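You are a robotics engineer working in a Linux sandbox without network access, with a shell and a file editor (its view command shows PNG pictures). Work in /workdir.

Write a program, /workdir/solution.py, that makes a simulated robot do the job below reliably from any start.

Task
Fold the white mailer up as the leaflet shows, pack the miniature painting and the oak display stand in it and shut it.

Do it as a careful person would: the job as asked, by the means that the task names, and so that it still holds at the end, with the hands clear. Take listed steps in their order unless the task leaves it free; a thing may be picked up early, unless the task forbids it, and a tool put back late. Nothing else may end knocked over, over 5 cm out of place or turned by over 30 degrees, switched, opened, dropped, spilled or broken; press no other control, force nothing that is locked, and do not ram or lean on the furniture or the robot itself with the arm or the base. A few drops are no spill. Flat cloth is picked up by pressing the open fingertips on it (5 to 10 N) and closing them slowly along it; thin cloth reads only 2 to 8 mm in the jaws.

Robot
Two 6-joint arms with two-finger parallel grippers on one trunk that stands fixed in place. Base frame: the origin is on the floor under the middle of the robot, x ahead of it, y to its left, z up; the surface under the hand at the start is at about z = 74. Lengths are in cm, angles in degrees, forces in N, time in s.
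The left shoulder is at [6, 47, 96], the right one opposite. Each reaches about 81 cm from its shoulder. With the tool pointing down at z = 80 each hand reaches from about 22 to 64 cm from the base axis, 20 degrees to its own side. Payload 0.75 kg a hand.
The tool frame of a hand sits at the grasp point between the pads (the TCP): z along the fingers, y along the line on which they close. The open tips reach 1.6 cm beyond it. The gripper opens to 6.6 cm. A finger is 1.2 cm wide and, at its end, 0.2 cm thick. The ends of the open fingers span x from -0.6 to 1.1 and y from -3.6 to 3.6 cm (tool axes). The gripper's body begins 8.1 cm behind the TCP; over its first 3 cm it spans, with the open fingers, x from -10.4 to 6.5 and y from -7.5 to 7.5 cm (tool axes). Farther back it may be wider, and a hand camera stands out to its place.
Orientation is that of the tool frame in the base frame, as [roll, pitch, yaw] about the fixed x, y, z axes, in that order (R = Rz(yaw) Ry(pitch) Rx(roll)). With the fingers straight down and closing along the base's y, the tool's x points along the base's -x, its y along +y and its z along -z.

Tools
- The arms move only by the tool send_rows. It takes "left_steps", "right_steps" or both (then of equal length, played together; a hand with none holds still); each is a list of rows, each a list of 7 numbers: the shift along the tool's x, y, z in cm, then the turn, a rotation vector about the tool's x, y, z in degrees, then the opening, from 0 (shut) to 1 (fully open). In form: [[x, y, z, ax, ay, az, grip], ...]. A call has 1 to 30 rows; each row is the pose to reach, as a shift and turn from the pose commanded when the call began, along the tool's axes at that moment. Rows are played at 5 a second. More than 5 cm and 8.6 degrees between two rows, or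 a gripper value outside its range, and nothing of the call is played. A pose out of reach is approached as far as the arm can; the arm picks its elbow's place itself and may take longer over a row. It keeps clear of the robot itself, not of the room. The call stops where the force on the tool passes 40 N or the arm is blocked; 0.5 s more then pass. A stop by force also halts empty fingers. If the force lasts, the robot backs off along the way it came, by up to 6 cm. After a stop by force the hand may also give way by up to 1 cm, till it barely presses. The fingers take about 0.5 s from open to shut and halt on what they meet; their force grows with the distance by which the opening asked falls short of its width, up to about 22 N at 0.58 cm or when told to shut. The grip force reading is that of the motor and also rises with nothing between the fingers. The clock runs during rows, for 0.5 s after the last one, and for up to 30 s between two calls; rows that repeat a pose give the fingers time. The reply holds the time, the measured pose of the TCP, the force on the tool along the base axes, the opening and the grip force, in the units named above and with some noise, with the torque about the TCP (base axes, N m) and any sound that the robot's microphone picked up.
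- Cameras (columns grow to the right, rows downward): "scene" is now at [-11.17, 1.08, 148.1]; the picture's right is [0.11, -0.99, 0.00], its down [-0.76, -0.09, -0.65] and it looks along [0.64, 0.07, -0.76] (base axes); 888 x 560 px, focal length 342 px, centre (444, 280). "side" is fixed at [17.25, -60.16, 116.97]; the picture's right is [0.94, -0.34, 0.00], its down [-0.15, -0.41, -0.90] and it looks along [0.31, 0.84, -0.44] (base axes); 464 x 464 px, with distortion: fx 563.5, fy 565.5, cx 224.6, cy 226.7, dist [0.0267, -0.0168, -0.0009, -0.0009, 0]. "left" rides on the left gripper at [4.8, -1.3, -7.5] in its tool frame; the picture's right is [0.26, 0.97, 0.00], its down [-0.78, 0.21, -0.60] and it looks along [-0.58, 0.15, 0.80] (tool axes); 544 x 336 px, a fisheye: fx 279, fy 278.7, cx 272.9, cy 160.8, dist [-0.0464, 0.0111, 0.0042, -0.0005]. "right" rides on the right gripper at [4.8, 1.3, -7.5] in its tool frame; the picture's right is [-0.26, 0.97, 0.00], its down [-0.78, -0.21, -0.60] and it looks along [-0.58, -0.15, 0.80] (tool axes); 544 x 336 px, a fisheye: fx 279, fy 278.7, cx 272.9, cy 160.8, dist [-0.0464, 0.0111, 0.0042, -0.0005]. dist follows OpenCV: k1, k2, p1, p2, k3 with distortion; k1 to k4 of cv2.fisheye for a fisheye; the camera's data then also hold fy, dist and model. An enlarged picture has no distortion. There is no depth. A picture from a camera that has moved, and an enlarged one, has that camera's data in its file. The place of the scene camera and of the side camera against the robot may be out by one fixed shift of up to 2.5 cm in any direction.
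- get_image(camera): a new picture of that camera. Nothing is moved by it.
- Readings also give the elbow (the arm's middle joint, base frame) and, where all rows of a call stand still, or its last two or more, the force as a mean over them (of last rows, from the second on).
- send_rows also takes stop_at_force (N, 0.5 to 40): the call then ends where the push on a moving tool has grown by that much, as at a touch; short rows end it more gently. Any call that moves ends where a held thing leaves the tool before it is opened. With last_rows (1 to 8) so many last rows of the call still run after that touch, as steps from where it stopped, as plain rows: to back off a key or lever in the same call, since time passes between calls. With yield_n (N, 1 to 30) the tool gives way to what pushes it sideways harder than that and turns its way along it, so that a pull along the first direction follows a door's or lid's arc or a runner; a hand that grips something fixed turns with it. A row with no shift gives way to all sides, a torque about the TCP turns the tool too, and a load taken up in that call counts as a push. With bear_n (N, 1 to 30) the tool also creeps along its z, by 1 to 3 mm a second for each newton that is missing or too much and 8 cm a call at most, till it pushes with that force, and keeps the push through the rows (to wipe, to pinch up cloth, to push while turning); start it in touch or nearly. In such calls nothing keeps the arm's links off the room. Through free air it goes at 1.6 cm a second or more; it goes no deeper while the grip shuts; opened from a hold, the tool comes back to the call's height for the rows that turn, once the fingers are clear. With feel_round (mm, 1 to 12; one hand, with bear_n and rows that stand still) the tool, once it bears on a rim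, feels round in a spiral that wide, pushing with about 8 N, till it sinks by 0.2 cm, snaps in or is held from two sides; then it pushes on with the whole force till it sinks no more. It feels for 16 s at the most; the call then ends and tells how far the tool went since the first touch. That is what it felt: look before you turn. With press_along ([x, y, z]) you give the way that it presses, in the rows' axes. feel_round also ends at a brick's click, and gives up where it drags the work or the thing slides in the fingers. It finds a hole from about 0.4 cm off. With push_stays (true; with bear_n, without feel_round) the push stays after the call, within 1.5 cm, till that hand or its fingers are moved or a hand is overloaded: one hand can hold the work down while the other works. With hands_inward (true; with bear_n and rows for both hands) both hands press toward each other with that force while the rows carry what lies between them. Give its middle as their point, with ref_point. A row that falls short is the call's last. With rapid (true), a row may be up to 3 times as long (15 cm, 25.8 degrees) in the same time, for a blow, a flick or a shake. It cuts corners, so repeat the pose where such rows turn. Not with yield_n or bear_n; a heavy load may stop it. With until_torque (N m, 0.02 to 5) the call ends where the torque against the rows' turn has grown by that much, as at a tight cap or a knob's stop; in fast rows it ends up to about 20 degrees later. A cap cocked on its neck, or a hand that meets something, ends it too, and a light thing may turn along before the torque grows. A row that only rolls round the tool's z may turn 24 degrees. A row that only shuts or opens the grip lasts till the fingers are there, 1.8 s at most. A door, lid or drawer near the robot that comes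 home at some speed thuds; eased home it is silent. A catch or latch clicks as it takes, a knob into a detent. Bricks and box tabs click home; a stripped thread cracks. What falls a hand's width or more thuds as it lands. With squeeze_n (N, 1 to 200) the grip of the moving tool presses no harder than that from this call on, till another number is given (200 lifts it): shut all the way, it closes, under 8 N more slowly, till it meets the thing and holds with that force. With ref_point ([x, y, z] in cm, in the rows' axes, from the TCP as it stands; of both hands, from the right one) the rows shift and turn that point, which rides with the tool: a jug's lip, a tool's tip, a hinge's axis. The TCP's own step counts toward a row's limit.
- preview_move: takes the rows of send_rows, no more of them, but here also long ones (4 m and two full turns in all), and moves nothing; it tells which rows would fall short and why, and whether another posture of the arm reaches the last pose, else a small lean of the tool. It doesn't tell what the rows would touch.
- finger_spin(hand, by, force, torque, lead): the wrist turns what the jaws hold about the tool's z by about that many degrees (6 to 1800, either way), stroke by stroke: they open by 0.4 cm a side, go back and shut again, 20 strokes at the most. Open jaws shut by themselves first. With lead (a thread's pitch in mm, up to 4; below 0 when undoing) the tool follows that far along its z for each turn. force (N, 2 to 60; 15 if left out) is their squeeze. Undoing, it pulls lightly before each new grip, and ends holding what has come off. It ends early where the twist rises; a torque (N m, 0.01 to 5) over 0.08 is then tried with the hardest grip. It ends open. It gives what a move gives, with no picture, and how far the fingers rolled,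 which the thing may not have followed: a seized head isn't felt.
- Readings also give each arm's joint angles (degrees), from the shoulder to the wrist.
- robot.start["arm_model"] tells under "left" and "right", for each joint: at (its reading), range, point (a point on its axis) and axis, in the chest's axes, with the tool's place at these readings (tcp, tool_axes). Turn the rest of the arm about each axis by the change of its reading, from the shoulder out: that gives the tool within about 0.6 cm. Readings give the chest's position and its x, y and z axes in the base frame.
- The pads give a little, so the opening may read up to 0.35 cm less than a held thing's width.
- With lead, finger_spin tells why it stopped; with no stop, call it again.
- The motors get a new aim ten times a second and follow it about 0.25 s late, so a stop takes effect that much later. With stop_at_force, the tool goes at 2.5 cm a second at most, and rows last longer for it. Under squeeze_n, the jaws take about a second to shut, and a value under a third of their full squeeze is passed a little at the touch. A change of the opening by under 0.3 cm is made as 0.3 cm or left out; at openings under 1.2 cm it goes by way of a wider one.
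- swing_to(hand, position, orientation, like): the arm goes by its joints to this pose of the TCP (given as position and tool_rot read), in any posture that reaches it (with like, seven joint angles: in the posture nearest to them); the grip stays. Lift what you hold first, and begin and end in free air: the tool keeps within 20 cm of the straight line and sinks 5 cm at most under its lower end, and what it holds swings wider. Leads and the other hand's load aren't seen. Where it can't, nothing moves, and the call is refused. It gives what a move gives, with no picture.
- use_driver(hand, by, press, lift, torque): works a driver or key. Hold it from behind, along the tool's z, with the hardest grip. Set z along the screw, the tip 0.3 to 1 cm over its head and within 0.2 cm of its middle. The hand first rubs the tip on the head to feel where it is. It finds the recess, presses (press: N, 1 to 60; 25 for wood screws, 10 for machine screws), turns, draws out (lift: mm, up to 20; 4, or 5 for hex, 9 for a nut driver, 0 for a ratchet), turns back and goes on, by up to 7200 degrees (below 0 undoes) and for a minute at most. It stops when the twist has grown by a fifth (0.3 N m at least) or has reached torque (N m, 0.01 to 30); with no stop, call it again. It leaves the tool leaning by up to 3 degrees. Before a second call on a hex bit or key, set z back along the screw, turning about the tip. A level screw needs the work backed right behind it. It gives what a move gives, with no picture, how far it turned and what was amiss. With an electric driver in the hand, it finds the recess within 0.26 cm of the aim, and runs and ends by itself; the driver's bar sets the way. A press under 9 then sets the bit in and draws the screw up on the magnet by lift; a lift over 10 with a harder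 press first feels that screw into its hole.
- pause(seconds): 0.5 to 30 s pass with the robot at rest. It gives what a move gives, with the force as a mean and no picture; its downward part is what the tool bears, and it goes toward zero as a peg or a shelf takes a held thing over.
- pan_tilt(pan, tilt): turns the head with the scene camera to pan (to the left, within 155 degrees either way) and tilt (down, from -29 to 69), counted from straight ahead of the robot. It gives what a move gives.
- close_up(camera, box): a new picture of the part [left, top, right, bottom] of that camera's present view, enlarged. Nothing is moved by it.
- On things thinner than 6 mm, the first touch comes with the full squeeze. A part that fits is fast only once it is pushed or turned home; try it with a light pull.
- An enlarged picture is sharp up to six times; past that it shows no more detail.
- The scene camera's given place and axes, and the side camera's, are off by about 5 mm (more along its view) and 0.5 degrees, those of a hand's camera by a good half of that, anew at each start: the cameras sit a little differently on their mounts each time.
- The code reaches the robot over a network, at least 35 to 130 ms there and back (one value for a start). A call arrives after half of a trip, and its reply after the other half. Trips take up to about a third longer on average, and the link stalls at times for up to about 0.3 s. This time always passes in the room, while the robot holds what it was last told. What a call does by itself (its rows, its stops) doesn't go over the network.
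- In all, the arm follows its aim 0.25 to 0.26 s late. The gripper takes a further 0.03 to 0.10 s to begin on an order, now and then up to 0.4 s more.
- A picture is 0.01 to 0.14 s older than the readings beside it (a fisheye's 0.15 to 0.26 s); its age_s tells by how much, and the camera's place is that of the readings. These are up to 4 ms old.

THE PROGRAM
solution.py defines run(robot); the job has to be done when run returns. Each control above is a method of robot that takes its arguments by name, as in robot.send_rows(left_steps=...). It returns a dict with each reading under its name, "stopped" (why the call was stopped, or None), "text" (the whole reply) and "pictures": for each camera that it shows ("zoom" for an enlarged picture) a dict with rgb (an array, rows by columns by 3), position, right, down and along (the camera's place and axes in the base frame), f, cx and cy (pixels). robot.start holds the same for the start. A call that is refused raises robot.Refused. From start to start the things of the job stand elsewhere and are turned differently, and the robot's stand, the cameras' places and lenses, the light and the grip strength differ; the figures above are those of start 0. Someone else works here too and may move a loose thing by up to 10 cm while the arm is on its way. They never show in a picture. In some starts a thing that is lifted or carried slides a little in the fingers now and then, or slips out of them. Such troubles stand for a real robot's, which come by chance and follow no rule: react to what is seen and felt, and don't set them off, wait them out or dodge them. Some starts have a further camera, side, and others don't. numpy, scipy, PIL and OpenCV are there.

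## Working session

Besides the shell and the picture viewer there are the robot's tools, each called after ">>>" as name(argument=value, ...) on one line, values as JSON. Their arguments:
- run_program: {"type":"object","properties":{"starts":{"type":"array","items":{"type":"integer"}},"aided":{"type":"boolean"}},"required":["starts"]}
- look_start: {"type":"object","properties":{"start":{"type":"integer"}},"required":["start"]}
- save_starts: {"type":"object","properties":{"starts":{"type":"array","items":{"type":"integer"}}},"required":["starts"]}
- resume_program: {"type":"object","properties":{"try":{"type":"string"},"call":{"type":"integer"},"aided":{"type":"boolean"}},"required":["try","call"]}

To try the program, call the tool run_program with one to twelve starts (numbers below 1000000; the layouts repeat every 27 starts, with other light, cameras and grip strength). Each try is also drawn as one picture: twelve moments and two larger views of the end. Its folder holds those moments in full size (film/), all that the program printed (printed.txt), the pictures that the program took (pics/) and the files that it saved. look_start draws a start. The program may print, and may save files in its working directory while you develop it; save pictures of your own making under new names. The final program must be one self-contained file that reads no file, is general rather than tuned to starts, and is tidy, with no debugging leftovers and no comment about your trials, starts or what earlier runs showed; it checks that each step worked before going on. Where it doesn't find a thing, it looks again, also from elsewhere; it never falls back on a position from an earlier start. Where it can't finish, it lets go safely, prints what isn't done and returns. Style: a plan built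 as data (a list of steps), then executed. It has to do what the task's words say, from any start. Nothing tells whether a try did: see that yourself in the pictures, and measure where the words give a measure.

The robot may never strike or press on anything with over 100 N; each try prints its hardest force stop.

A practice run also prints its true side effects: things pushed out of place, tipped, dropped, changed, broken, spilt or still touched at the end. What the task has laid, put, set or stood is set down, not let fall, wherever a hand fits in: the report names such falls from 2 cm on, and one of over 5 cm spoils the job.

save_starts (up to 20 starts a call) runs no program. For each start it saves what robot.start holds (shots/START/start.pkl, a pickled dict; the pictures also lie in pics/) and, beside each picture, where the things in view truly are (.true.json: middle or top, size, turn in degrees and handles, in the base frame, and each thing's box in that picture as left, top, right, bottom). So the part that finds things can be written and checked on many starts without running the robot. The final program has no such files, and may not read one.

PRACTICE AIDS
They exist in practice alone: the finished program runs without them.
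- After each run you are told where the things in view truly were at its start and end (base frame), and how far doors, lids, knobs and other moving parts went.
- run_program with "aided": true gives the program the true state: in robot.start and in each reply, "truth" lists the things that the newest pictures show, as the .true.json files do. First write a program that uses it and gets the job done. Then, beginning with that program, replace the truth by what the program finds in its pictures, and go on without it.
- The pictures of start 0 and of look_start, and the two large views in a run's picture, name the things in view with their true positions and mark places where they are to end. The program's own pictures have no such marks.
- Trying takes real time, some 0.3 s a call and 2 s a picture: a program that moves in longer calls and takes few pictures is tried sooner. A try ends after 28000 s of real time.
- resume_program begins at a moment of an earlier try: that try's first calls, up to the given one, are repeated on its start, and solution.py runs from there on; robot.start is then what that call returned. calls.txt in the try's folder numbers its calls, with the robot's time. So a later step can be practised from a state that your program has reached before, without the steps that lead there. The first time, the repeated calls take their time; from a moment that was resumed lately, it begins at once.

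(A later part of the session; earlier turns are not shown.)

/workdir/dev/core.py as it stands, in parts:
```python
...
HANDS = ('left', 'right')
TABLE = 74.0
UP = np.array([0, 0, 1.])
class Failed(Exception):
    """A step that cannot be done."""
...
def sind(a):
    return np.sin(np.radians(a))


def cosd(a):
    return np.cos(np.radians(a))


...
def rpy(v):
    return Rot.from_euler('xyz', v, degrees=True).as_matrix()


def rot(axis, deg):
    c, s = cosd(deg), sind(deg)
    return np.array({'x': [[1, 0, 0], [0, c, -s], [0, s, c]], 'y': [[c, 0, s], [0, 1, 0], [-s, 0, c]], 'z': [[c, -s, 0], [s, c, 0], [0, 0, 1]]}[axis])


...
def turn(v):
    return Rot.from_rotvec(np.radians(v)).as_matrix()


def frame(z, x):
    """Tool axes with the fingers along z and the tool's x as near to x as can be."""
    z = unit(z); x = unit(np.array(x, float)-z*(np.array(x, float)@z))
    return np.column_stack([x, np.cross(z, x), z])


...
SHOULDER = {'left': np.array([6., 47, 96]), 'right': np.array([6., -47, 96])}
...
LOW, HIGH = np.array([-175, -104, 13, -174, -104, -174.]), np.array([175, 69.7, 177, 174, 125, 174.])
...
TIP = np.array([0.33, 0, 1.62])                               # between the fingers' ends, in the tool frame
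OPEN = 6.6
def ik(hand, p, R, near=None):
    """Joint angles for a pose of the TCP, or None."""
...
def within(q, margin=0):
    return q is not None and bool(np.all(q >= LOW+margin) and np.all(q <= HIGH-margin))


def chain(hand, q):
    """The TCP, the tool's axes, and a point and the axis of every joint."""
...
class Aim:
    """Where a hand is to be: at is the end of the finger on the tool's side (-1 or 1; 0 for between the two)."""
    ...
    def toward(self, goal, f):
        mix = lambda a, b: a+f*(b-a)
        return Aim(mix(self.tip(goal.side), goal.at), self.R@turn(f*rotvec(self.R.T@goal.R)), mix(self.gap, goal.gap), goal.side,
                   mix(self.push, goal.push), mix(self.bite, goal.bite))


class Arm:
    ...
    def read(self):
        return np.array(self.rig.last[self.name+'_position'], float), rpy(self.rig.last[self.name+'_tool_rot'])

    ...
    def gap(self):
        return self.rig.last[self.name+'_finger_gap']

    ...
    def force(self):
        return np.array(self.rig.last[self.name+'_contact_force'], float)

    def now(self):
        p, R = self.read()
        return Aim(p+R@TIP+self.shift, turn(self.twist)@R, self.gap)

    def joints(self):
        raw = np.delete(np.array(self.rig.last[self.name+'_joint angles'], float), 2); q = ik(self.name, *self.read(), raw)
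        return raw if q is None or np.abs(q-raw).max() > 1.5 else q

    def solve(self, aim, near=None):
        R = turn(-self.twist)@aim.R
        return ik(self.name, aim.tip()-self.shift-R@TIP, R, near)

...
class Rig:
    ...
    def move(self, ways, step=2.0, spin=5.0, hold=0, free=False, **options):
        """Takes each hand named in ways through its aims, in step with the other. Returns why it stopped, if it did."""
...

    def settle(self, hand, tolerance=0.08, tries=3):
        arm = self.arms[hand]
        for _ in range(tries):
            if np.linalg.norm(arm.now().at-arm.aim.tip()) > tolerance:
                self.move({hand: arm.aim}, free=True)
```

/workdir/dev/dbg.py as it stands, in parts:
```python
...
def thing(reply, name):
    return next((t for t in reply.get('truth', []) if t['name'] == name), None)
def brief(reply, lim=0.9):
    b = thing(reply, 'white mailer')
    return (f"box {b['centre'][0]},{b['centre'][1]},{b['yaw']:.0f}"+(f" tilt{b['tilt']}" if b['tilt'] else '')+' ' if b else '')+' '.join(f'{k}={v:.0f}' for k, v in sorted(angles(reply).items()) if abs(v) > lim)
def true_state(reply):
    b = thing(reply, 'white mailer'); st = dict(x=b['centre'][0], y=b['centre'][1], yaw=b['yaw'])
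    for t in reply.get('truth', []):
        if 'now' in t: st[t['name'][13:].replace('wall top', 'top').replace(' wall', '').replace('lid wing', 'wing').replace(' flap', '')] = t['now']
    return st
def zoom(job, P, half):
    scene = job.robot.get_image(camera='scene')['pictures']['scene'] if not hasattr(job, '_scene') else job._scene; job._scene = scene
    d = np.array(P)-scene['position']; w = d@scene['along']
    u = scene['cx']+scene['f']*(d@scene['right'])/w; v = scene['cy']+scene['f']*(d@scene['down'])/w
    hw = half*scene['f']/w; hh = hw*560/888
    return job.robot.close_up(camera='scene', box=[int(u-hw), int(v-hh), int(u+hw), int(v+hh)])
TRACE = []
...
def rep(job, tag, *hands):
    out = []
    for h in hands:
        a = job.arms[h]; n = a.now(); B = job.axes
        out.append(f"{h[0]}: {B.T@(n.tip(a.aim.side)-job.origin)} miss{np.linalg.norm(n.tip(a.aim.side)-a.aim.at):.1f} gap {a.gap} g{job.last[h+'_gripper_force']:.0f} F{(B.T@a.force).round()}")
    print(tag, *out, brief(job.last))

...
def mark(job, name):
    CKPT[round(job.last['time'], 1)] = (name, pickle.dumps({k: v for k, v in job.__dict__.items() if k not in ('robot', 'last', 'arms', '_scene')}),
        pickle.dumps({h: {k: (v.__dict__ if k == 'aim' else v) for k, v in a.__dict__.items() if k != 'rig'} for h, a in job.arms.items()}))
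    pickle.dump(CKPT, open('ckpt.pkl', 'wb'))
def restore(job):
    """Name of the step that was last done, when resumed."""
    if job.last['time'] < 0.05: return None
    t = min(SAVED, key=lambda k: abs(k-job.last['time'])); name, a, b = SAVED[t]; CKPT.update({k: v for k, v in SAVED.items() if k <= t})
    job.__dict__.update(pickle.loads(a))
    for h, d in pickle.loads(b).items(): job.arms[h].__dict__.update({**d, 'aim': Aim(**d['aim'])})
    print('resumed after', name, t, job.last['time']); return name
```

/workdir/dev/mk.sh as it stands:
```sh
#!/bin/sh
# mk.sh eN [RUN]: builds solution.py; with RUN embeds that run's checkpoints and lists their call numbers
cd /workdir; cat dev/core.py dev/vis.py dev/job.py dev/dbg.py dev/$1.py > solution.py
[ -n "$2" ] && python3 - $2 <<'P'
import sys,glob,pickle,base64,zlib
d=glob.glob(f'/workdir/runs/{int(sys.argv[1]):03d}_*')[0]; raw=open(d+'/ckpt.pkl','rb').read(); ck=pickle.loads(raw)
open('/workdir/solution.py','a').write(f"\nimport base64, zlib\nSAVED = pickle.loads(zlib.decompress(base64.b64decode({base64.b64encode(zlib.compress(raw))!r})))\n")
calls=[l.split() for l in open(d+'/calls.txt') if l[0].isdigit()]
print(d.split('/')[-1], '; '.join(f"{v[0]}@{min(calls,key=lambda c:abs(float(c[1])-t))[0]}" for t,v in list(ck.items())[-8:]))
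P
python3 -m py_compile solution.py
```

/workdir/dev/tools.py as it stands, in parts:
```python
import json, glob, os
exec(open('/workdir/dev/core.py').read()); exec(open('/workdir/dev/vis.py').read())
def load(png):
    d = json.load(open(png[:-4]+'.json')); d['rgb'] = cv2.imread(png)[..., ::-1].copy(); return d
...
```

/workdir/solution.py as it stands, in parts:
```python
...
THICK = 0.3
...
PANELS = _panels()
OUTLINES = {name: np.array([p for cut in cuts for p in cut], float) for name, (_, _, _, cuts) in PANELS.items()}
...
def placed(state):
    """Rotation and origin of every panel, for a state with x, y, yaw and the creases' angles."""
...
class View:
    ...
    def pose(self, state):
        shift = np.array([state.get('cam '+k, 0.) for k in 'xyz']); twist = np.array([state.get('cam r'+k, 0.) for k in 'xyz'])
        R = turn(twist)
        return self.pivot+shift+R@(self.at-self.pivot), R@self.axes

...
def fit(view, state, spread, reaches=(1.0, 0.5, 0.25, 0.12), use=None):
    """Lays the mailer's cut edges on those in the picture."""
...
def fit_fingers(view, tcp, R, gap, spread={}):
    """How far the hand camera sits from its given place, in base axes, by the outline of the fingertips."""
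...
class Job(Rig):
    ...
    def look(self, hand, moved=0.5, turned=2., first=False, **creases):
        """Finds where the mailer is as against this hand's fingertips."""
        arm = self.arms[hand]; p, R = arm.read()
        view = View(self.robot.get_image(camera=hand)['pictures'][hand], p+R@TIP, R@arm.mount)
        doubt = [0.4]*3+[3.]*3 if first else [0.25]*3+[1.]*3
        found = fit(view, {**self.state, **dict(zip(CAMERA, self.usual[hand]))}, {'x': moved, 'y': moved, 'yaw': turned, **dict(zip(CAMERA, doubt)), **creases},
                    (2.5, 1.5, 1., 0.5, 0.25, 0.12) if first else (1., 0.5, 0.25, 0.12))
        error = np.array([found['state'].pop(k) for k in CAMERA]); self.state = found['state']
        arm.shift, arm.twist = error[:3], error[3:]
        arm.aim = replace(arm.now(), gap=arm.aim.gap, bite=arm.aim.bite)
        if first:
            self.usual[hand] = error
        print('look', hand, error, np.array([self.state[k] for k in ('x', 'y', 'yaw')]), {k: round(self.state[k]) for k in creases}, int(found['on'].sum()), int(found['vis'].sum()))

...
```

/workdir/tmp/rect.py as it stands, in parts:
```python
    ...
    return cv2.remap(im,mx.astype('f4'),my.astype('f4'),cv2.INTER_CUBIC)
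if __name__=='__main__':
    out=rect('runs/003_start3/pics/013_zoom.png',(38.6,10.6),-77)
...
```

```bash
cd /workdir
python3 - <<'E'
s=open('/workdir/dev/core.py').read()
s=s.replace('''    def settle(self''','''    def travel(self, ways, **options):
        """A move through free air, on which the wrist rolls the way that its range allows."""
        paths = {}
        for hand, way in ways.items():
            arm = self.arms[hand]; start = arm.aim; q = arm.joints(); paths[hand] = []
            for goal in way if isinstance(way, list) else [way]:
                end = arm.solve(goal)
                if not within(end):
                    raise Failed(f'the {hand} hand cannot reach {goal.at.round(1)}')
                for f in (0.25, 0.5, 0.75):
                    between = replace(start.toward(goal, f), R=turn(arm.twist)@chain(hand, q+f*(end-q))[1])
                    paths[hand].append(between)
                paths[hand].append(goal); start, q = goal, end
        return self.move(paths, step=4., spin=7.5, free=True, **options)

    def settle(self''')
open('/workdir/dev/core.py','w').write(s)
E
cat > dev/job.py <<'E'


# ---------------------------------------------------------------- the job
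CAMERA = [f'cam {k}' for k in ('x', 'y', 'z', 'rx', 'ry', 'rz')]
SIDE = {'left': -1, 'right': 1}
OTHER = {'left': 'right', 'right': 'left'}
X, Y = np.eye(3)[:2]
HINGE, WALL = 5.65, 5.9


def lean(to_x, to_y, x):
    """Tool axes for a hand whose wrist leans by these angles toward the mailer's X and Y."""
    return frame([-np.tan(np.radians(to_x)), -np.tan(np.radians(to_y)), -1], x)


class Job(Rig):
    def __init__(self, robot):
        super().__init__(robot)
        self.state = {}
        self.usual = {hand: None for hand in HANDS}

    @property
    def axes(self):
        return rot('z', self.state['yaw'])

    @property
    def origin(self):
        return np.array([self.state['x'], self.state['y'], TABLE])

    def aim(self, at, R, gap=OPEN, side=0, push=0., bite=0.):
        """An aim given in the mailer's frame; push is downward."""
        return Aim(self.origin+self.axes@np.array(at, float), self.axes@R, gap, side, -push*UP, bite)

    def find_mounts(self):
        for hand, arm in self.arms.items():
            p, R = arm.read()
            found = fit_fingers(View(self.robot.get_image(camera=hand)['pictures'][hand]), p, R, arm.gap)
            arm.mount = R.T@[found['state'][k] for k in CAMERA[:3]]

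    def look(self, hand, moved=0.5, turned=2., **creases):
        """Finds where the mailer is as against this hand's fingertips."""
        arm = self.arms[hand]; p, R = arm.read(); first = self.usual[hand] is None
        view = View(self.robot.get_image(camera=hand)['pictures'][hand], p+R@TIP, R@arm.mount)
        doubt = [0.4]*3+[3.]*3 if first else [0.25]*3+[1.]*3
        found = fit(view, {**self.state, **dict(zip(CAMERA, np.zeros(6) if first else self.usual[hand]))}, {'x': moved, 'y': moved, 'yaw': turned, **dict(zip(CAMERA, doubt)), **creases},
                    (2.5, 1.5, 1., 0.5, 0.25, 0.12) if first else (1., 0.5, 0.25, 0.12))
        error = np.array([found['state'].pop(k) for k in CAMERA]); self.state = found['state']
        arm.shift, arm.twist = error[:3], error[3:]
        arm.aim = replace(arm.now(), gap=arm.aim.gap, bite=arm.aim.bite)
        if first:
            self.usual[hand] = error
        print('look', hand, error, np.array([self.state[k] for k in ('x', 'y', 'yaw')]), {k: round(self.state[k]) for k in creases}, int(found['on'].sum()), int(found['vis'].sum()))

    def act(self, ways, **options):
        stopped = self.move(ways, **options)
        if stopped:
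            raise Failed(stopped)

    def rise(self, *hands, height=14.):
        ways = {}
        for hand in hands:
            aim = self.arms[hand].aim
            ways[hand] = [replace(aim, push=np.zeros(3)), replace(aim, at=np.array([*aim.at[:2], max(aim.at[2], TABLE+height)]), push=np.zeros(3))]
        self.move(ways, step=3.)

    def aside(self, *hands):
        self.travel({hand: Aim(np.array([30, -26.*SIDE[hand]+4, TABLE+17]), frame(-UP, [-1, 0, 0])) for hand in hands})

    def hold(self, hand, at, R, push=15.):
        """Presses the blank down with shut fingers."""
        self.travel({hand: self.aim([*at, 9], R, 0)})
        self.move({hand: self.aim([*at, 1.2], R, 0)}, free=True)
        self.act({hand: [self.aim([*at, THICK], R, 0), self.aim([*at, THICK], R, 0, push=push)]}, step=0.5)

    def calibrate(self):
        for hand in HANDS:
            s = SIDE[hand]
            self.travel({hand: self.aim([s*14, 0, 13], lean(s*12, 0, s*X))})
            self.look(hand, 0.1, 0.3)

    def drag(self, x, y, yaw, reach=12.5):
        def both(z, push=0.):
            return {hand: self.aim([SIDE[hand]*reach, 0, z], lean(SIDE[hand]*12, 0, SIDE[hand]*X), 0, push=push) for hand in HANDS}
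        self.travel(both(3)); self.act(both(THICK), step=0.7); self.act(both(THICK, 7))
        self.state.update(x=x, y=y, yaw=yaw)
        self.act(both(THICK, 7), step=0.8, spin=3); self.act(both(THICK)); self.move(both(5))

    def straddle(self, hand, name, crease, out, length, x, strokes):
        """Lifts a flap off the table: one finger stands just inside its crease, the other grips its edge, and the hand rolls."""
        arm = self.arms[hand]; out = np.array(out, float); R = frame(-UP, x); side = -int(np.sign(R[:, 1]@out)); wide = min(OPEN, length+0.8)
        axis = np.cross(out, UP); level = -np.degrees(0.27/wide)

        def at(roll, z=THICK, gap=wide, **more):
            return self.aim(np.array([*crease, z])-0.35*out, turn(roll*axis)@R, gap, side, **more)
        self.travel({hand: at(level, 7)}); self.move({hand: at(level, 3)}, free=True); self.look(hand, **{name: 5})
        self.move({hand: at(level, 1.2)}, free=True); self.settle(hand); self.look(hand, 0.2, 0.5); self.move({hand: at(level, 1.)}, free=True); self.settle(hand)
        self.act({hand: at(level)}, step=0.3); rep(self, 'down', hand)
        for roll in strokes:
            angle = self.state.get(name, 0.); grip = 0.2+length*cosd(angle); push = 12 if angle < 15 else 6
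            self.act({hand: at(level, push=push)})
            self.act({hand: at(level, gap=grip, bite=1.2, push=push)}, squeeze_n=10, hold=2); rep(self, 'close', hand)
            self.act({hand: [at(roll/2, gap=grip-0.1, bite=1.2, push=push), at(roll, gap=grip-0.4, bite=1.2, push=push)]}, spin=3); rep(self, 'roll', hand)
            self.state[name] = 0.48*(angle+roll-level)
            self.act({hand: [at(roll, push=3), at(level, push=3)]}); rep(self, 'back', hand)

    def lift_side(self, hand):
        s = SIDE[hand]
        self.straddle(hand, f'{hand} inner', (s*15.92, 0), s*X, 5.48, Y, [50]); self.rise(hand, height=8); self.aside(hand)

    def lift_ear(self, hand='left'):
        s = SIDE[hand]
        self.straddle(hand, f'{hand} back ear', (s*8.99, 8.2), s*X, 5.11, Y, [42]); self.rise(hand, height=8)

    def front_wall(self, hand='left', along=-4.):
        self.straddle(hand, 'front', (along, -HINGE), -Y, WALL, X, [55, 52])
        R = frame(-UP, X); outer = -int(np.sign(R[1, 1]))

        def at(angle, radius, roll, gap, side=0, off=0., **more):
            point = [along, -HINGE-radius*cosd(angle)-off*sind(angle), THICK/2+radius*sind(angle)-off*cosd(angle)]
            return self.aim(point, rot('x', -roll)@R, gap, side, **more)
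        self.act({hand: [at(90, 0.15, -2, 4.5, -outer, -0.3, push=3), at(90, 0.15, -2, 0.3, -outer, -0.3, push=3, bite=0.3)]}, squeeze_n=200); rep(self, 'shut', hand)
        self.act({hand: at(130, 0.5, 40, 0.3, bite=0.3, push=5)}); rep(self, 'roll', hand)
        self.act({hand: [at(90, 0.5, 0, 0.3, bite=0.3, push=3), at(90, 0.5, 0, 5, -outer, -0.3), at(90, 3, 0, 5, -outer, -0.3)]}); rep(self, 'open', hand)
        self.act({hand: [at(80, 3, -5, 3), at(80, 3, -5, 0.3, bite=0.3)]}, hold=1); rep(self, 'pinch', hand)
        self.act({hand: [at(a, 3, a-90, 0.3, bite=0.3, push=5) for a in (90, 105, 120, 138)]}); rep(self, 'roll', hand)
        self.act({hand: [at(138, 3, 40, 2, outer, 0.15), at(140, 3, 20, 4.5, outer, 0.15), at(142, 3, 0, 5, outer, 0.15)]}); rep(self, 'open', hand)
        self.act({hand: [at(a, 3, 0, 5, outer, 0.15) for a in (150, 160, 168)]}, step=0.5); rep(self, 'flat', hand)
        self.act({hand: [at(a, 3, 0, 5, outer, 0.15) for a in (150, 120)]+[at(90, 3, 0, 5, outer, 2.)]}, step=0.7); rep(self, 'free', hand)
        self.rise(hand, height=10)
E
cat > dev/run.py <<'E'

def run(robot):
    j = Job(robot); done = restore(j) if 'SAVED' in globals() else None
    names = [n for n, _ in STEPS]
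    try:
        for name, step in STEPS[names.index(done)+1 if done else 0:]:
            print('==', name); step(j); j.last = robot.pause(seconds=0.5); mark(j, name)
            robot.get_image(camera='scene'); print('  ', brief(robot.pause(seconds=0.5)))
    except Failed as e:
        print('FAILED', e); zoom(j, j.origin+[0, 0, 4], 22)
    finally: pickle.dump(TRACE, open('trace.pkl', 'wb'))
def sync(j):
    j.robot.get_image(camera='scene'); j.state.update(true_state(j.robot.pause(seconds=0.5)))
def begin(j):
    j.state = true_state(j.robot.start); j.find_mounts()
    for h in HANDS: j.rise(h, height=20)
    j.aside(*HANDS); j.calibrate()
def park(j, hand, name, to):
    t = thing(j.robot.start, name); P = np.array([*t['centre'][:2], TABLE]); yaw = (t['yaw']+90) % 180-90; R = rot('z', yaw)@frame(-UP, [-1, 0, 0])
    j.travel({hand: Aim(P+8*UP, R)}); j.act({hand: Aim(P+0.7*UP, R)}); j.act({hand: Aim(P+0.7*UP, R, 4.2, bite=1)}, squeeze_n=12, hold=3); j.rise(hand, height=5)
    R = frame(-UP, [-1, 0, 0]); P = np.array([*to, TABLE])
    j.act({hand: [Aim(P+5*UP, R, 4.2, bite=1), Aim(P+0.7*UP, R, 4.2, bite=1)]}); j.act({hand: Aim(P+0.7*UP, R)}, hold=1); j.rise(hand)
E
cat > dev/e8.py <<'E'
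STEPS = [('begin', begin), ('park', lambda j: park(j, 'right', 'oak display stand', (48, -28))),
         ('drag', lambda j: (j.drag(33.5, 4, -90), j.aside(*HANDS), sync(j))),
         ('sideL', lambda j: j.lift_side('left')), ('sideR', lambda j: j.lift_side('right')), ('ear', lambda j: j.lift_ear()),
         ('front', lambda j: (j.front_wall(), j.aside('left'), zoom(j, j.origin, 25)))]
E
sed -i 's#dev/dbg.py dev/\$1.py#dev/dbg.py dev/run.py dev/$1.py#' dev/mk.sh
cat > dev/mock.py <<'E'
"""mock.py [start] [first step]: runs solution.py on an ideal arm; prints reach, joint margins and clearances per step."""
import sys, pickle, numpy as np
G = {'__name__': 'sol'}; exec(open('/workdir/solution.py').read(), G); G.pop('SAVED', None); globals().update({k: v for k, v in G.items() if not k.startswith('__')})
def boxpts(x, y, b, d=1.0):
    g = np.stack(np.meshgrid(*[np.linspace(u, v, max(2, int(abs(v-u)/d)+1)) for u, v in (x, y, b)]), -1).reshape(-1, 3); g[:, 2] = 1.62-g[:, 2]; return g
def body(h, gap):
    f = []
    for b in np.arange(2., 8.9, 0.5):
        c = min(b, 5.7)
        for s in (-1, 1): f += [(x, s*(gap/2+y), 1.62-b) for x in np.linspace(-0.19-0.32*c, 0.85+0.19*c, 4) for y in (0.08*c, 0.1+0.45*c)]
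    return dict(finger=np.array(f), rail=boxpts((-3.2, 3.2), (-7.5, 7.5), (8.8, 11.8)), d405=boxpts((-10.4, -3), (-2.5, 2.5), (11, 15.5)),
                cam=boxpts((3, 6.5), (-3, .5) if h == 'left' else (-.5, 3), (9, 11)), wrist=boxpts((-2.8, 2.8), (-2.8, 2.8), (11.8, 24), 1.4))
def panel_dist(P, state, names):
    best = (99, '')
    for n, (R, p) in placed(state).items():
        if n not in names: continue
        b = (P-p)@R; poly = OUTLINES[n].astype(np.float32); near = np.argsort(np.abs(b[:, 2])+np.linalg.norm(np.maximum(0, np.maximum(poly.min(0)-b[:, :2], b[:, :2]-poly.max(0))), axis=1))[:12]
        for v in b[near]:
            d = np.hypot(max(0, -cv2.pointPolygonTest(poly, (float(v[0]), float(v[1])), True)), v[2])-0.15
            if d < best[0]: best = (d, n)
    return best
class Mock:
    Refused = Exception
    def __init__(s, st):
        s.start = st; s.t = 0; s.pose = {h: (np.array(st[h+'_position']), rpy(st[h+'_tool_rot'])) for h in HANDS}; s.gap = dict.fromkeys(HANDS, 6.6)
        s.q = {h: np.delete(np.array(st[h+'_joint angles'], float), 2) for h in HANDS}; s.worst = {}; s.job = None
    def reply(s):
        r = dict(time=s.t, stopped=None, text='', pictures={})
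        for h in HANDS:
            r.update({h+'_position': s.pose[h][0], h+'_tool_rot': Rot.from_matrix(s.pose[h][1]).as_euler('xyz', degrees=True), h+'_finger_gap': s.gap[h], h+'_joint angles': np.insert(s.q[h], 2, 0), h+'_contact_force': [0, 0, 0], h+'_gripper_force': 0})
        return r
    def note(s, key, v, what=''):
        if v < s.worst.get(key, (1e9,))[0]: s.worst[key] = (v, f'{what}@{s.job.axes.T@(s.pose[s.h][0]+s.pose[s.h][1]@TIP-s.job.origin).round(0)}'.replace(' ', '') if 0 else f'{what}@'+','.join(f'{c:.0f}' for c in s.job.axes.T@(s.pose[s.h][0]+s.pose[s.h][1]@TIP-s.job.origin)))
    def check(s, hands):
        pts = {h: {k: v@s.pose[h][1].T+s.pose[h][0] for k, v in body(h, s.gap[h]).items()} for h in HANDS}
        for h in hands:
            s.h = h; q = s.q[h]; m = np.minimum(q-LOW, HIGH-q); s.note(h[0]+' limit', m.min(), f'j{m.argmin()}'); s.note(h[0]+' q4', abs(q[4]))
            s.note(h[0]+' stretch', 60.6-np.linalg.norm(chain(h, q)[2][3]-SHOULDER[h]))
            for k, P in pts[h].items():
                if k != 'finger': s.note(h[0]+' table', P[:, 2].min()-74, k)
                s.note(h[0]+' plate', np.hypot(np.maximum(P[:, 0]-17, 0), np.maximum(P[:, 2]-83.3, 0)).min(), k)
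                s.note(h[0]+' counter', np.hypot(np.maximum(P[:, 1]+38, 0), np.maximum(P[:, 2]-91, 0)).min(), k)
                s.note(h[0]+' leaflet', 62-P[:, 0].max(), k)
                d, n = panel_dist(P, s.job.state, [n for n in PANELS if n not in s.moving]); s.note(h[0]+(' fcard' if k == 'finger' else ' card'), d, k+'/'+n)
        from scipy.spatial import cKDTree
        A, B = (np.concatenate(list(pts[h].values())) for h in HANDS); s.note('hands', cKDTree(A).query(B)[0].min())
    def send_rows(s, left_steps=None, right_steps=None, **o):
        st = {h: (r, *s.pose[h]) for h, r in (('left', left_steps), ('right', right_steps)) if r}
        n = len(next(iter(st.values()))[0])
        for i in range(n):
            for h, (r, p, R) in st.items():
                s.pose[h] = (p+R@r[i][:3], R@turn(r[i][3:6])); s.q[h] = ik(h, *s.pose[h], s.q[h]); s.gap[h] = s.job.arms[h].aim.gap if 0 else max(r[i][6]*6.6, 0)
            if s.on and (i % 2 or i == n-1): s.check(list(st))
        s.t += n*0.2+0.5; return s.reply()
    def pause(s, seconds): s.t += seconds; return s.reply()
st = pickle.load(open(f'/workdir/shots/{sys.argv[1]}/start.pkl', 'rb'))
import json; st['truth'] = json.load(open(f'/workdir/shots/{sys.argv[1]}/pics/000_scene.true.json'))
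if isinstance(st['truth'], dict): st['truth'] = next(v for v in st['truth'].values() if isinstance(v, list))
G['SAG'][:] = 0; G['LAG'][:] = 0; G['STIFF'][:] = 1e9
for k in ('rep', 'zoom', 'sync'): G[k] = lambda *a, **k: None
J = G['Job']; J.look = J.find_mounts = lambda *a, **k: None; G['Rig'].send = G['_send']
m = Mock(st); j = m.job = J(m); m.on = False; LIM = {'limit': 8, 'q4': 15, 'stretch': 6, 'table': 2.5, 'plate': 1.5, 'counter': 2, 'leaflet': 2, 'card': 1.2, 'fcard': 0.3, 'hands': 2.5}
MOVING = G.get('MOVING', {})
for name, step in G['STEPS']:
    m.on = m.on or len(sys.argv) < 3 or name == sys.argv[2]; m.worst = {}; m.moving = MOVING.get(name, ())
    try: step(j)
    except Failed as e:
        import traceback; print('FAILED', name, e, [f'{f.name}:{f.lineno}' for f in traceback.extract_tb(e.__traceback__)][1:-1]); break
    finally:
        if m.on: print(f'{name} t={m.t:.0f}:', '; '.join(f'{k} {v:.1f} {w}' for k, (v, w) in m.worst.items() if v < LIM[k.split()[-1]]))
E
dev/mk.sh e8; python3 dev/mock.py 4
```

```text
begin t=10: r stretch 3.9 @16,2,24
park t=22: 
drag t=36: 
sideL t=62: l table 2.2 rail@-17,-0,2
sideR t=87: r limit 3.6 j1@17,-0,2; r stretch 3.2 @17,-0,2; r table 2.2 rail@17,-0,2
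ear t=106: l limit 0.4 j1@-10,8,2; l stretch 1.7 @-10,8,2
front t=163: l limit 7.7 j1@-4,-3,2; l stretch 4.6 @-4,-3,2; l plate 0.0 rail@-4,-9,0; l fcard -0.1 finger/front@-4,-7,1; l table 1.5 rail@-4,-7,3
```

```bash
cd /workdir; ls; ls dev; cat dev/mk.sh
```

```text
__pycache__
dev
pics
runs
shots
solution.py
start0
tmp
core.py
core_old.py
dbg.py
e1.py
e2.py
e3.py
e4.py
e5.py
e6.py
e7.py
e8.py
job.py
lib0.py
mk.sh
mock.py
run.py
sheet.py
tools.py
vis.py
#!/bin/sh
# mk.sh eN [RUN]: builds solution.py; with RUN embeds that run's checkpoints and lists their call numbers
cd /workdir; cat dev/core.py dev/vis.py dev/job.py dev/dbg.py dev/run.py dev/$1.py > solution.py
[ -n "$2" ] && python3 - $2 <<'P'
import sys,glob,pickle,base64,zlib
d=glob.glob(f'/workdir/runs/{int(sys.argv[1]):03d}_*')[0]; raw=open(d+'/ckpt.pkl','rb').read(); ck=pickle.loads(raw)
open('/workdir/solution.py','a').write(f"\nimport base64, zlib\nSAVED = pickle.loads(zlib.decompress(base64.b64decode({base64.b64encode(zlib.compress(raw))!r})))\n")
calls=[l.split() for l in open(d+'/calls.txt') if l[0].isdigit()]
print(d.split('/')[-1], '; '.join(f"{v[0]}@{min(calls,key=lambda c:abs(float(c[1])-t))[0]}" for t,v in list(ck.items())[-8:]))
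P
python3 -m py_compile solution.py
```

```bash
cd /workdir; cat dev/core.py
```

```text
"""Folds the white mailer, packs the painting and the stand, and shuts the lid."""
import warnings
from dataclasses import dataclass, field, replace

import cv2
import numpy as np
from scipy.spatial.transform import Rotation as Rot

warnings.filterwarnings('ignore', message='Gimbal lock')
HANDS = ('left', 'right')
TABLE = 74.0
UP = np.array([0, 0, 1.])


class Failed(Exception):
    """A step that cannot be done."""


# ---------------------------------------------------------------- geometry
def sind(a):
    return np.sin(np.radians(a))


def cosd(a):
    return np.cos(np.radians(a))


def unit(v):
    return np.array(v, float)/np.linalg.norm(v)


def rpy(v):
    return Rot.from_euler('xyz', v, degrees=True).as_matrix()


def rot(axis, deg):
    c, s = cosd(deg), sind(deg)
    return np.array({'x': [[1, 0, 0], [0, c, -s], [0, s, c]], 'y': [[c, 0, s], [0, 1, 0], [-s, 0, c]], 'z': [[c, -s, 0], [s, c, 0], [0, 0, 1]]}[axis])


def rotvec(R):
    return np.degrees(Rot.from_matrix(R).as_rotvec())


def turn(v):
    return Rot.from_rotvec(np.radians(v)).as_matrix()


def frame(z, x):
    """Tool axes with the fingers along z and the tool's x as near to x as can be."""
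    z = unit(z); x = unit(np.array(x, float)-z*(np.array(x, float)@z))
    return np.column_stack([x, np.cross(z, x), z])


# ---------------------------------------------------------------- the arms
SHOULDER = {'left': np.array([6., 47, 96]), 'right': np.array([6., -47, 96])}
SENSE = {'left': -1, 'right': 1}
UPPER, FORE, HAND, CRANK = 30.594, 30.0, 19.97, 11.31
LOW, HIGH = np.array([-175, -104, 13, -174, -104, -174.]), np.array([175, 69.7, 177, 174, 125, 174.])
LAG = np.array([0.17, 1.0, 0.45, 0.2, 0.27, 0.25])            # degrees that friction holds each joint back
SAG = np.array([0, 0.025, 0.015, 0.09, 0.07, 0])              # degrees per cm of the hand's lever
STIFF = np.array([250, 300, 780, 100, 400, 30.])              # N cm per degree
TIP = np.array([0.33, 0, 1.62])                               # between the fingers' ends, in the tool frame
OPEN = 6.6


def ik(hand, p, R, near=None):
    """Joint angles for a pose of the TCP, or None."""
    s = SENSE[hand]; w = p-HAND*R[:, 2]-SHOULDER[hand]; d = np.linalg.norm(w)
    if d >= UPPER+FORE:
        return None
    swivel = np.degrees(np.arctan2(w[1], w[0])); tilt = np.degrees(np.arctan2(np.hypot(w[0], w[1]), w[2]))
    a, b = (np.degrees(np.arccos((u*u+d*d-v*v)/(2*u*d))) for u, v in ((UPPER, FORE), (FORE, UPPER)))
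    M = (rot('z', swivel)@rot('y', tilt+b)).T@R
    wrist = np.degrees([s*np.arctan2(M[1, 2], M[0, 2]), np.arccos(np.clip(M[2, 2], -1, 1)), s*np.arctan2(M[2, 1], -M[2, 0])])
    q = np.array([s*swivel, tilt-a-CRANK, a+b+CRANK, *wrist])
    if near is None:
        return q
    ways = [q, q*[1, 1, 1, 1, -1, 1]+[0, 0, 0, 180, 0, 180]]
    return min(((v-near+180) % 360-180+near for v in ways), key=lambda v: np.abs(v-near).sum())


def within(q, margin=0):
    return q is not None and bool(np.all(q >= LOW+margin) and np.all(q <= HIGH-margin))


def chain(hand, q):
    """The TCP, the tool's axes, and a point and the axis of every joint."""
    s = SENSE[hand]; base = rot('z', s*q[0]); shoulder = SHOULDER[hand]
    elbow = shoulder+UPPER*(base@rot('y', q[1]+CRANK))[:, 2]
    fore = base@rot('y', q[1]+q[2]); wrist = elbow+FORE*fore[:, 2]
    rolled = fore@rot('z', s*q[3]); R = rolled@rot('y', q[4])@rot('z', s*q[5])
    return (wrist+HAND*R[:, 2], R, np.array([shoulder, shoulder, elbow, wrist, wrist, wrist]),
            np.array([s*UP, base[:, 1], base[:, 1], s*fore[:, 2], rolled[:, 1], s*R[:, 2]]))


@dataclass
class Aim:
    """Where a hand is to be: at is the end of the finger on the tool's side (-1 or 1; 0 for between the two)."""
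    at: np.ndarray
    R: np.ndarray
    gap: float = OPEN
    side: int = 0
    push: np.ndarray = field(default_factory=lambda: np.zeros(3))     # the force that it is to bear with
    bite: float = 0.                                                  # how much narrower than gap the jaws are told to go

    def tip(self, side=0):
        return self.at+self.R[:, 1]*(side-self.side)*self.gap/2

    def toward(self, goal, f):
        mix = lambda a, b: a+f*(b-a)
        return Aim(mix(self.tip(goal.side), goal.at), self.R@turn(f*rotvec(self.R.T@goal.R)), mix(self.gap, goal.gap), goal.side,
                   mix(self.push, goal.push), mix(self.bite, goal.bite))


class Arm:
    """One arm's readings, and what is known of their errors."""

    def __init__(self, rig, name):
        self.rig, self.name = rig, name
        self.shift, self.twist = np.zeros(3), np.zeros(3)             # from the read to the true fingertips
        self.mount = np.zeros(3)                                      # from the given to the true camera, in tool axes
        self.trail = np.array([-LAG, LAG])                            # what a joint trails by, going up and going down
        self.command = self.read(); self.aim = self.now()

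    def read(self):
        return np.array(self.rig.last[self.name+'_position'], float), rpy(self.rig.last[self.name+'_tool_rot'])

    @property
    def gap(self):
        return self.rig.last[self.name+'_finger_gap']

    @property
    def force(self):
        return np.array(self.rig.last[self.name+'_contact_force'], float)

    def now(self):
        p, R = self.read()
        return Aim(p+R@TIP+self.shift, turn(self.twist)@R, self.gap)

    def joints(self):
        raw = np.delete(np.array(self.rig.last[self.name+'_joint angles'], float), 2); q = ik(self.name, *self.read(), raw)
        return raw if q is None or np.abs(q-raw).max() > 1.5 else q

    def solve(self, aim, near=None):
        R = turn(-self.twist)@aim.R
        return ik(self.name, aim.tip()-self.shift-R@TIP, R, near)

    def rows(self, aims):
        """Poses to command so that the soft joints end up at the aims; the last joint angles; the way that each joint went."""
        q = self.joints(); rows = []
        for aim in aims:
            last, q = q, self.solve(aim, q)
            if not within(q):
                raise Failed(f'the {self.name} hand cannot reach {aim.at.round(1)}')
            way = np.clip((q-last)/0.1, -1, 1); _, R, points, axes = chain(self.name, q)
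            torque = lambda at, force: np.sum(np.cross(at-points, force)*axes, 1)
            trail = SAG*torque(points[3]+9*R[:, 2]-R[:, 0], -UP)+self.trail[0]*(1+way)/2+self.trail[1]*(1-way)/2
            rows.append((*chain(self.name, np.clip(q-trail+torque(aim.at, aim.push)/STIFF, LOW, HIGH))[:2], np.clip((aim.gap-aim.bite)/OPEN, 0, 1)))
        return rows, q, way


class Rig:
    def __init__(self, robot):
        self.robot, self.last = robot, robot.start
        self.arms = {name: Arm(self, name) for name in HANDS}

    def swing(self, hand, aim):
        arm = self.arms[hand]; q = arm.solve(aim)
        if not within(q):
            raise Failed(f'the {hand} hand cannot reach {aim.at.round(1)}')
        p, R = chain(hand, q)[:2]
        self.last = self.robot.swing_to(hand=hand, position=p.tolist(), orientation=Rot.from_matrix(R).as_euler('xyz', degrees=True).tolist(), like=np.insert(q, 2, 0).tolist())
        arm.command = p, R; arm.aim = replace(arm.aim, at=aim.tip(), R=aim.R, side=0)

    def move(self, ways, step=2.0, spin=5.0, hold=0, free=False, **options):
        """Takes each hand named in ways through its aims, in step with the other. Returns why it stopped, if it did."""
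        ways = {self.arms[hand]: way if isinstance(way, list) else [way] for hand, way in ways.items()}
        aims = {arm: [arm.aim] for arm in ways}
        for i in range(max(map(len, ways.values()))):
            legs = {arm: (aims[arm][-1], way[min(i, len(way)-1)]) for arm, way in ways.items()}
            n = int(np.ceil(max(max(np.linalg.norm(b.at-a.tip(b.side))/step, np.linalg.norm(rotvec(a.R.T@b.R))/spin, np.linalg.norm(b.push-a.push)/10, abs(b.side*(b.gap-a.gap))/0.6, 0.1) for a, b in legs.values())))
            for arm, (a, b) in legs.items():
                aims[arm] += [a.toward(b, (k+1)/n) for k in range(n)]
        plans = {arm: arm.rows(aims[arm][1:]) for arm in ways}; before = {arm: arm.joints() for arm in ways}
        stopped = self.send({arm: rows+rows[-1:]*hold for arm, (rows, _, _) in plans.items()}, **options)
        for arm, (_, q, way) in plans.items():
            arm.aim = aims[arm][-1]
            if free and not stopped:
                for j in np.nonzero((np.abs(way) == 1) & (np.abs(arm.joints()-before[arm]) > 0.3))[0]:
                    arm.trail[int(way[j] < 0), j] += 0.4*np.clip(arm.joints()[j]-q[j], -0.5, 0.5)
        if stopped:
            for arm in self.arms.values():
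                arm.command = arm.read(); arm.aim = replace(arm.now(), gap=arm.aim.gap, bite=arm.aim.bite)
        return stopped

    def send(self, rows, **options):
        done = {arm: [arm.command] for arm in rows}
        while next(iter(rows.values())):
            if any(np.linalg.norm(r[0][0]-done[arm][-1][0]) > 4.8 or np.linalg.norm(rotvec(done[arm][-1][1].T@r[0][1])) > 8.3 for arm, r in rows.items()):
                for arm, r in rows.items():
                    p, R = done[arm][-1][:2]; r.insert(0, ((p+r[0][0])/2, R@turn(rotvec(R.T@r[0][1])/2), r[0][2]))
            else:
                for arm, r in rows.items():
                    done[arm].append(r.pop(0))
        for i in range(1, len(next(iter(done.values()))), 30):
            steps = {}
            for arm, r in done.items():
                p0, R0 = arm.command; arm.command = r[i:i+30][-1][:2]
                steps[arm.name+'_steps'] = [[*(R0.T@(p-p0)).tolist(), *rotvec(R0.T@R).tolist(), float(grip)] for p, R, grip in r[i:i+30]]
            self.last = self.robot.send_rows(**steps, **options)
            if self.last['stopped'] or 'out of reach' in self.last['text']:
                return self.last['stopped'] or 'out of reach'
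        return None

    def travel(self, ways, **options):
        """A move through free air, on which the wrist rolls the way that its range allows."""
        paths = {}
        for hand, way in ways.items():
            arm = self.arms[hand]; start = arm.aim; q = arm.joints(); paths[hand] = []
            for goal in way if isinstance(way, list) else [way]:
                end = arm.solve(goal)
                if not within(end):
                    raise Failed(f'the {hand} hand cannot reach {goal.at.round(1)}')
                for f in (0.25, 0.5, 0.75):
                    between = replace(start.toward(goal, f), R=turn(arm.twist)@chain(hand, q+f*(end-q))[1])
                    paths[hand].append(between)
                paths[hand].append(goal); start, q = goal, end
        return self.move(paths, step=4., spin=7.5, free=True, **options)

    def settle(self, hand, tolerance=0.08, tries=3):
        arm = self.arms[hand]
        for _ in range(tries):
            if np.linalg.norm(arm.now().at-arm.aim.tip()) > tolerance:
                self.move({hand: arm.aim}, free=True)
```

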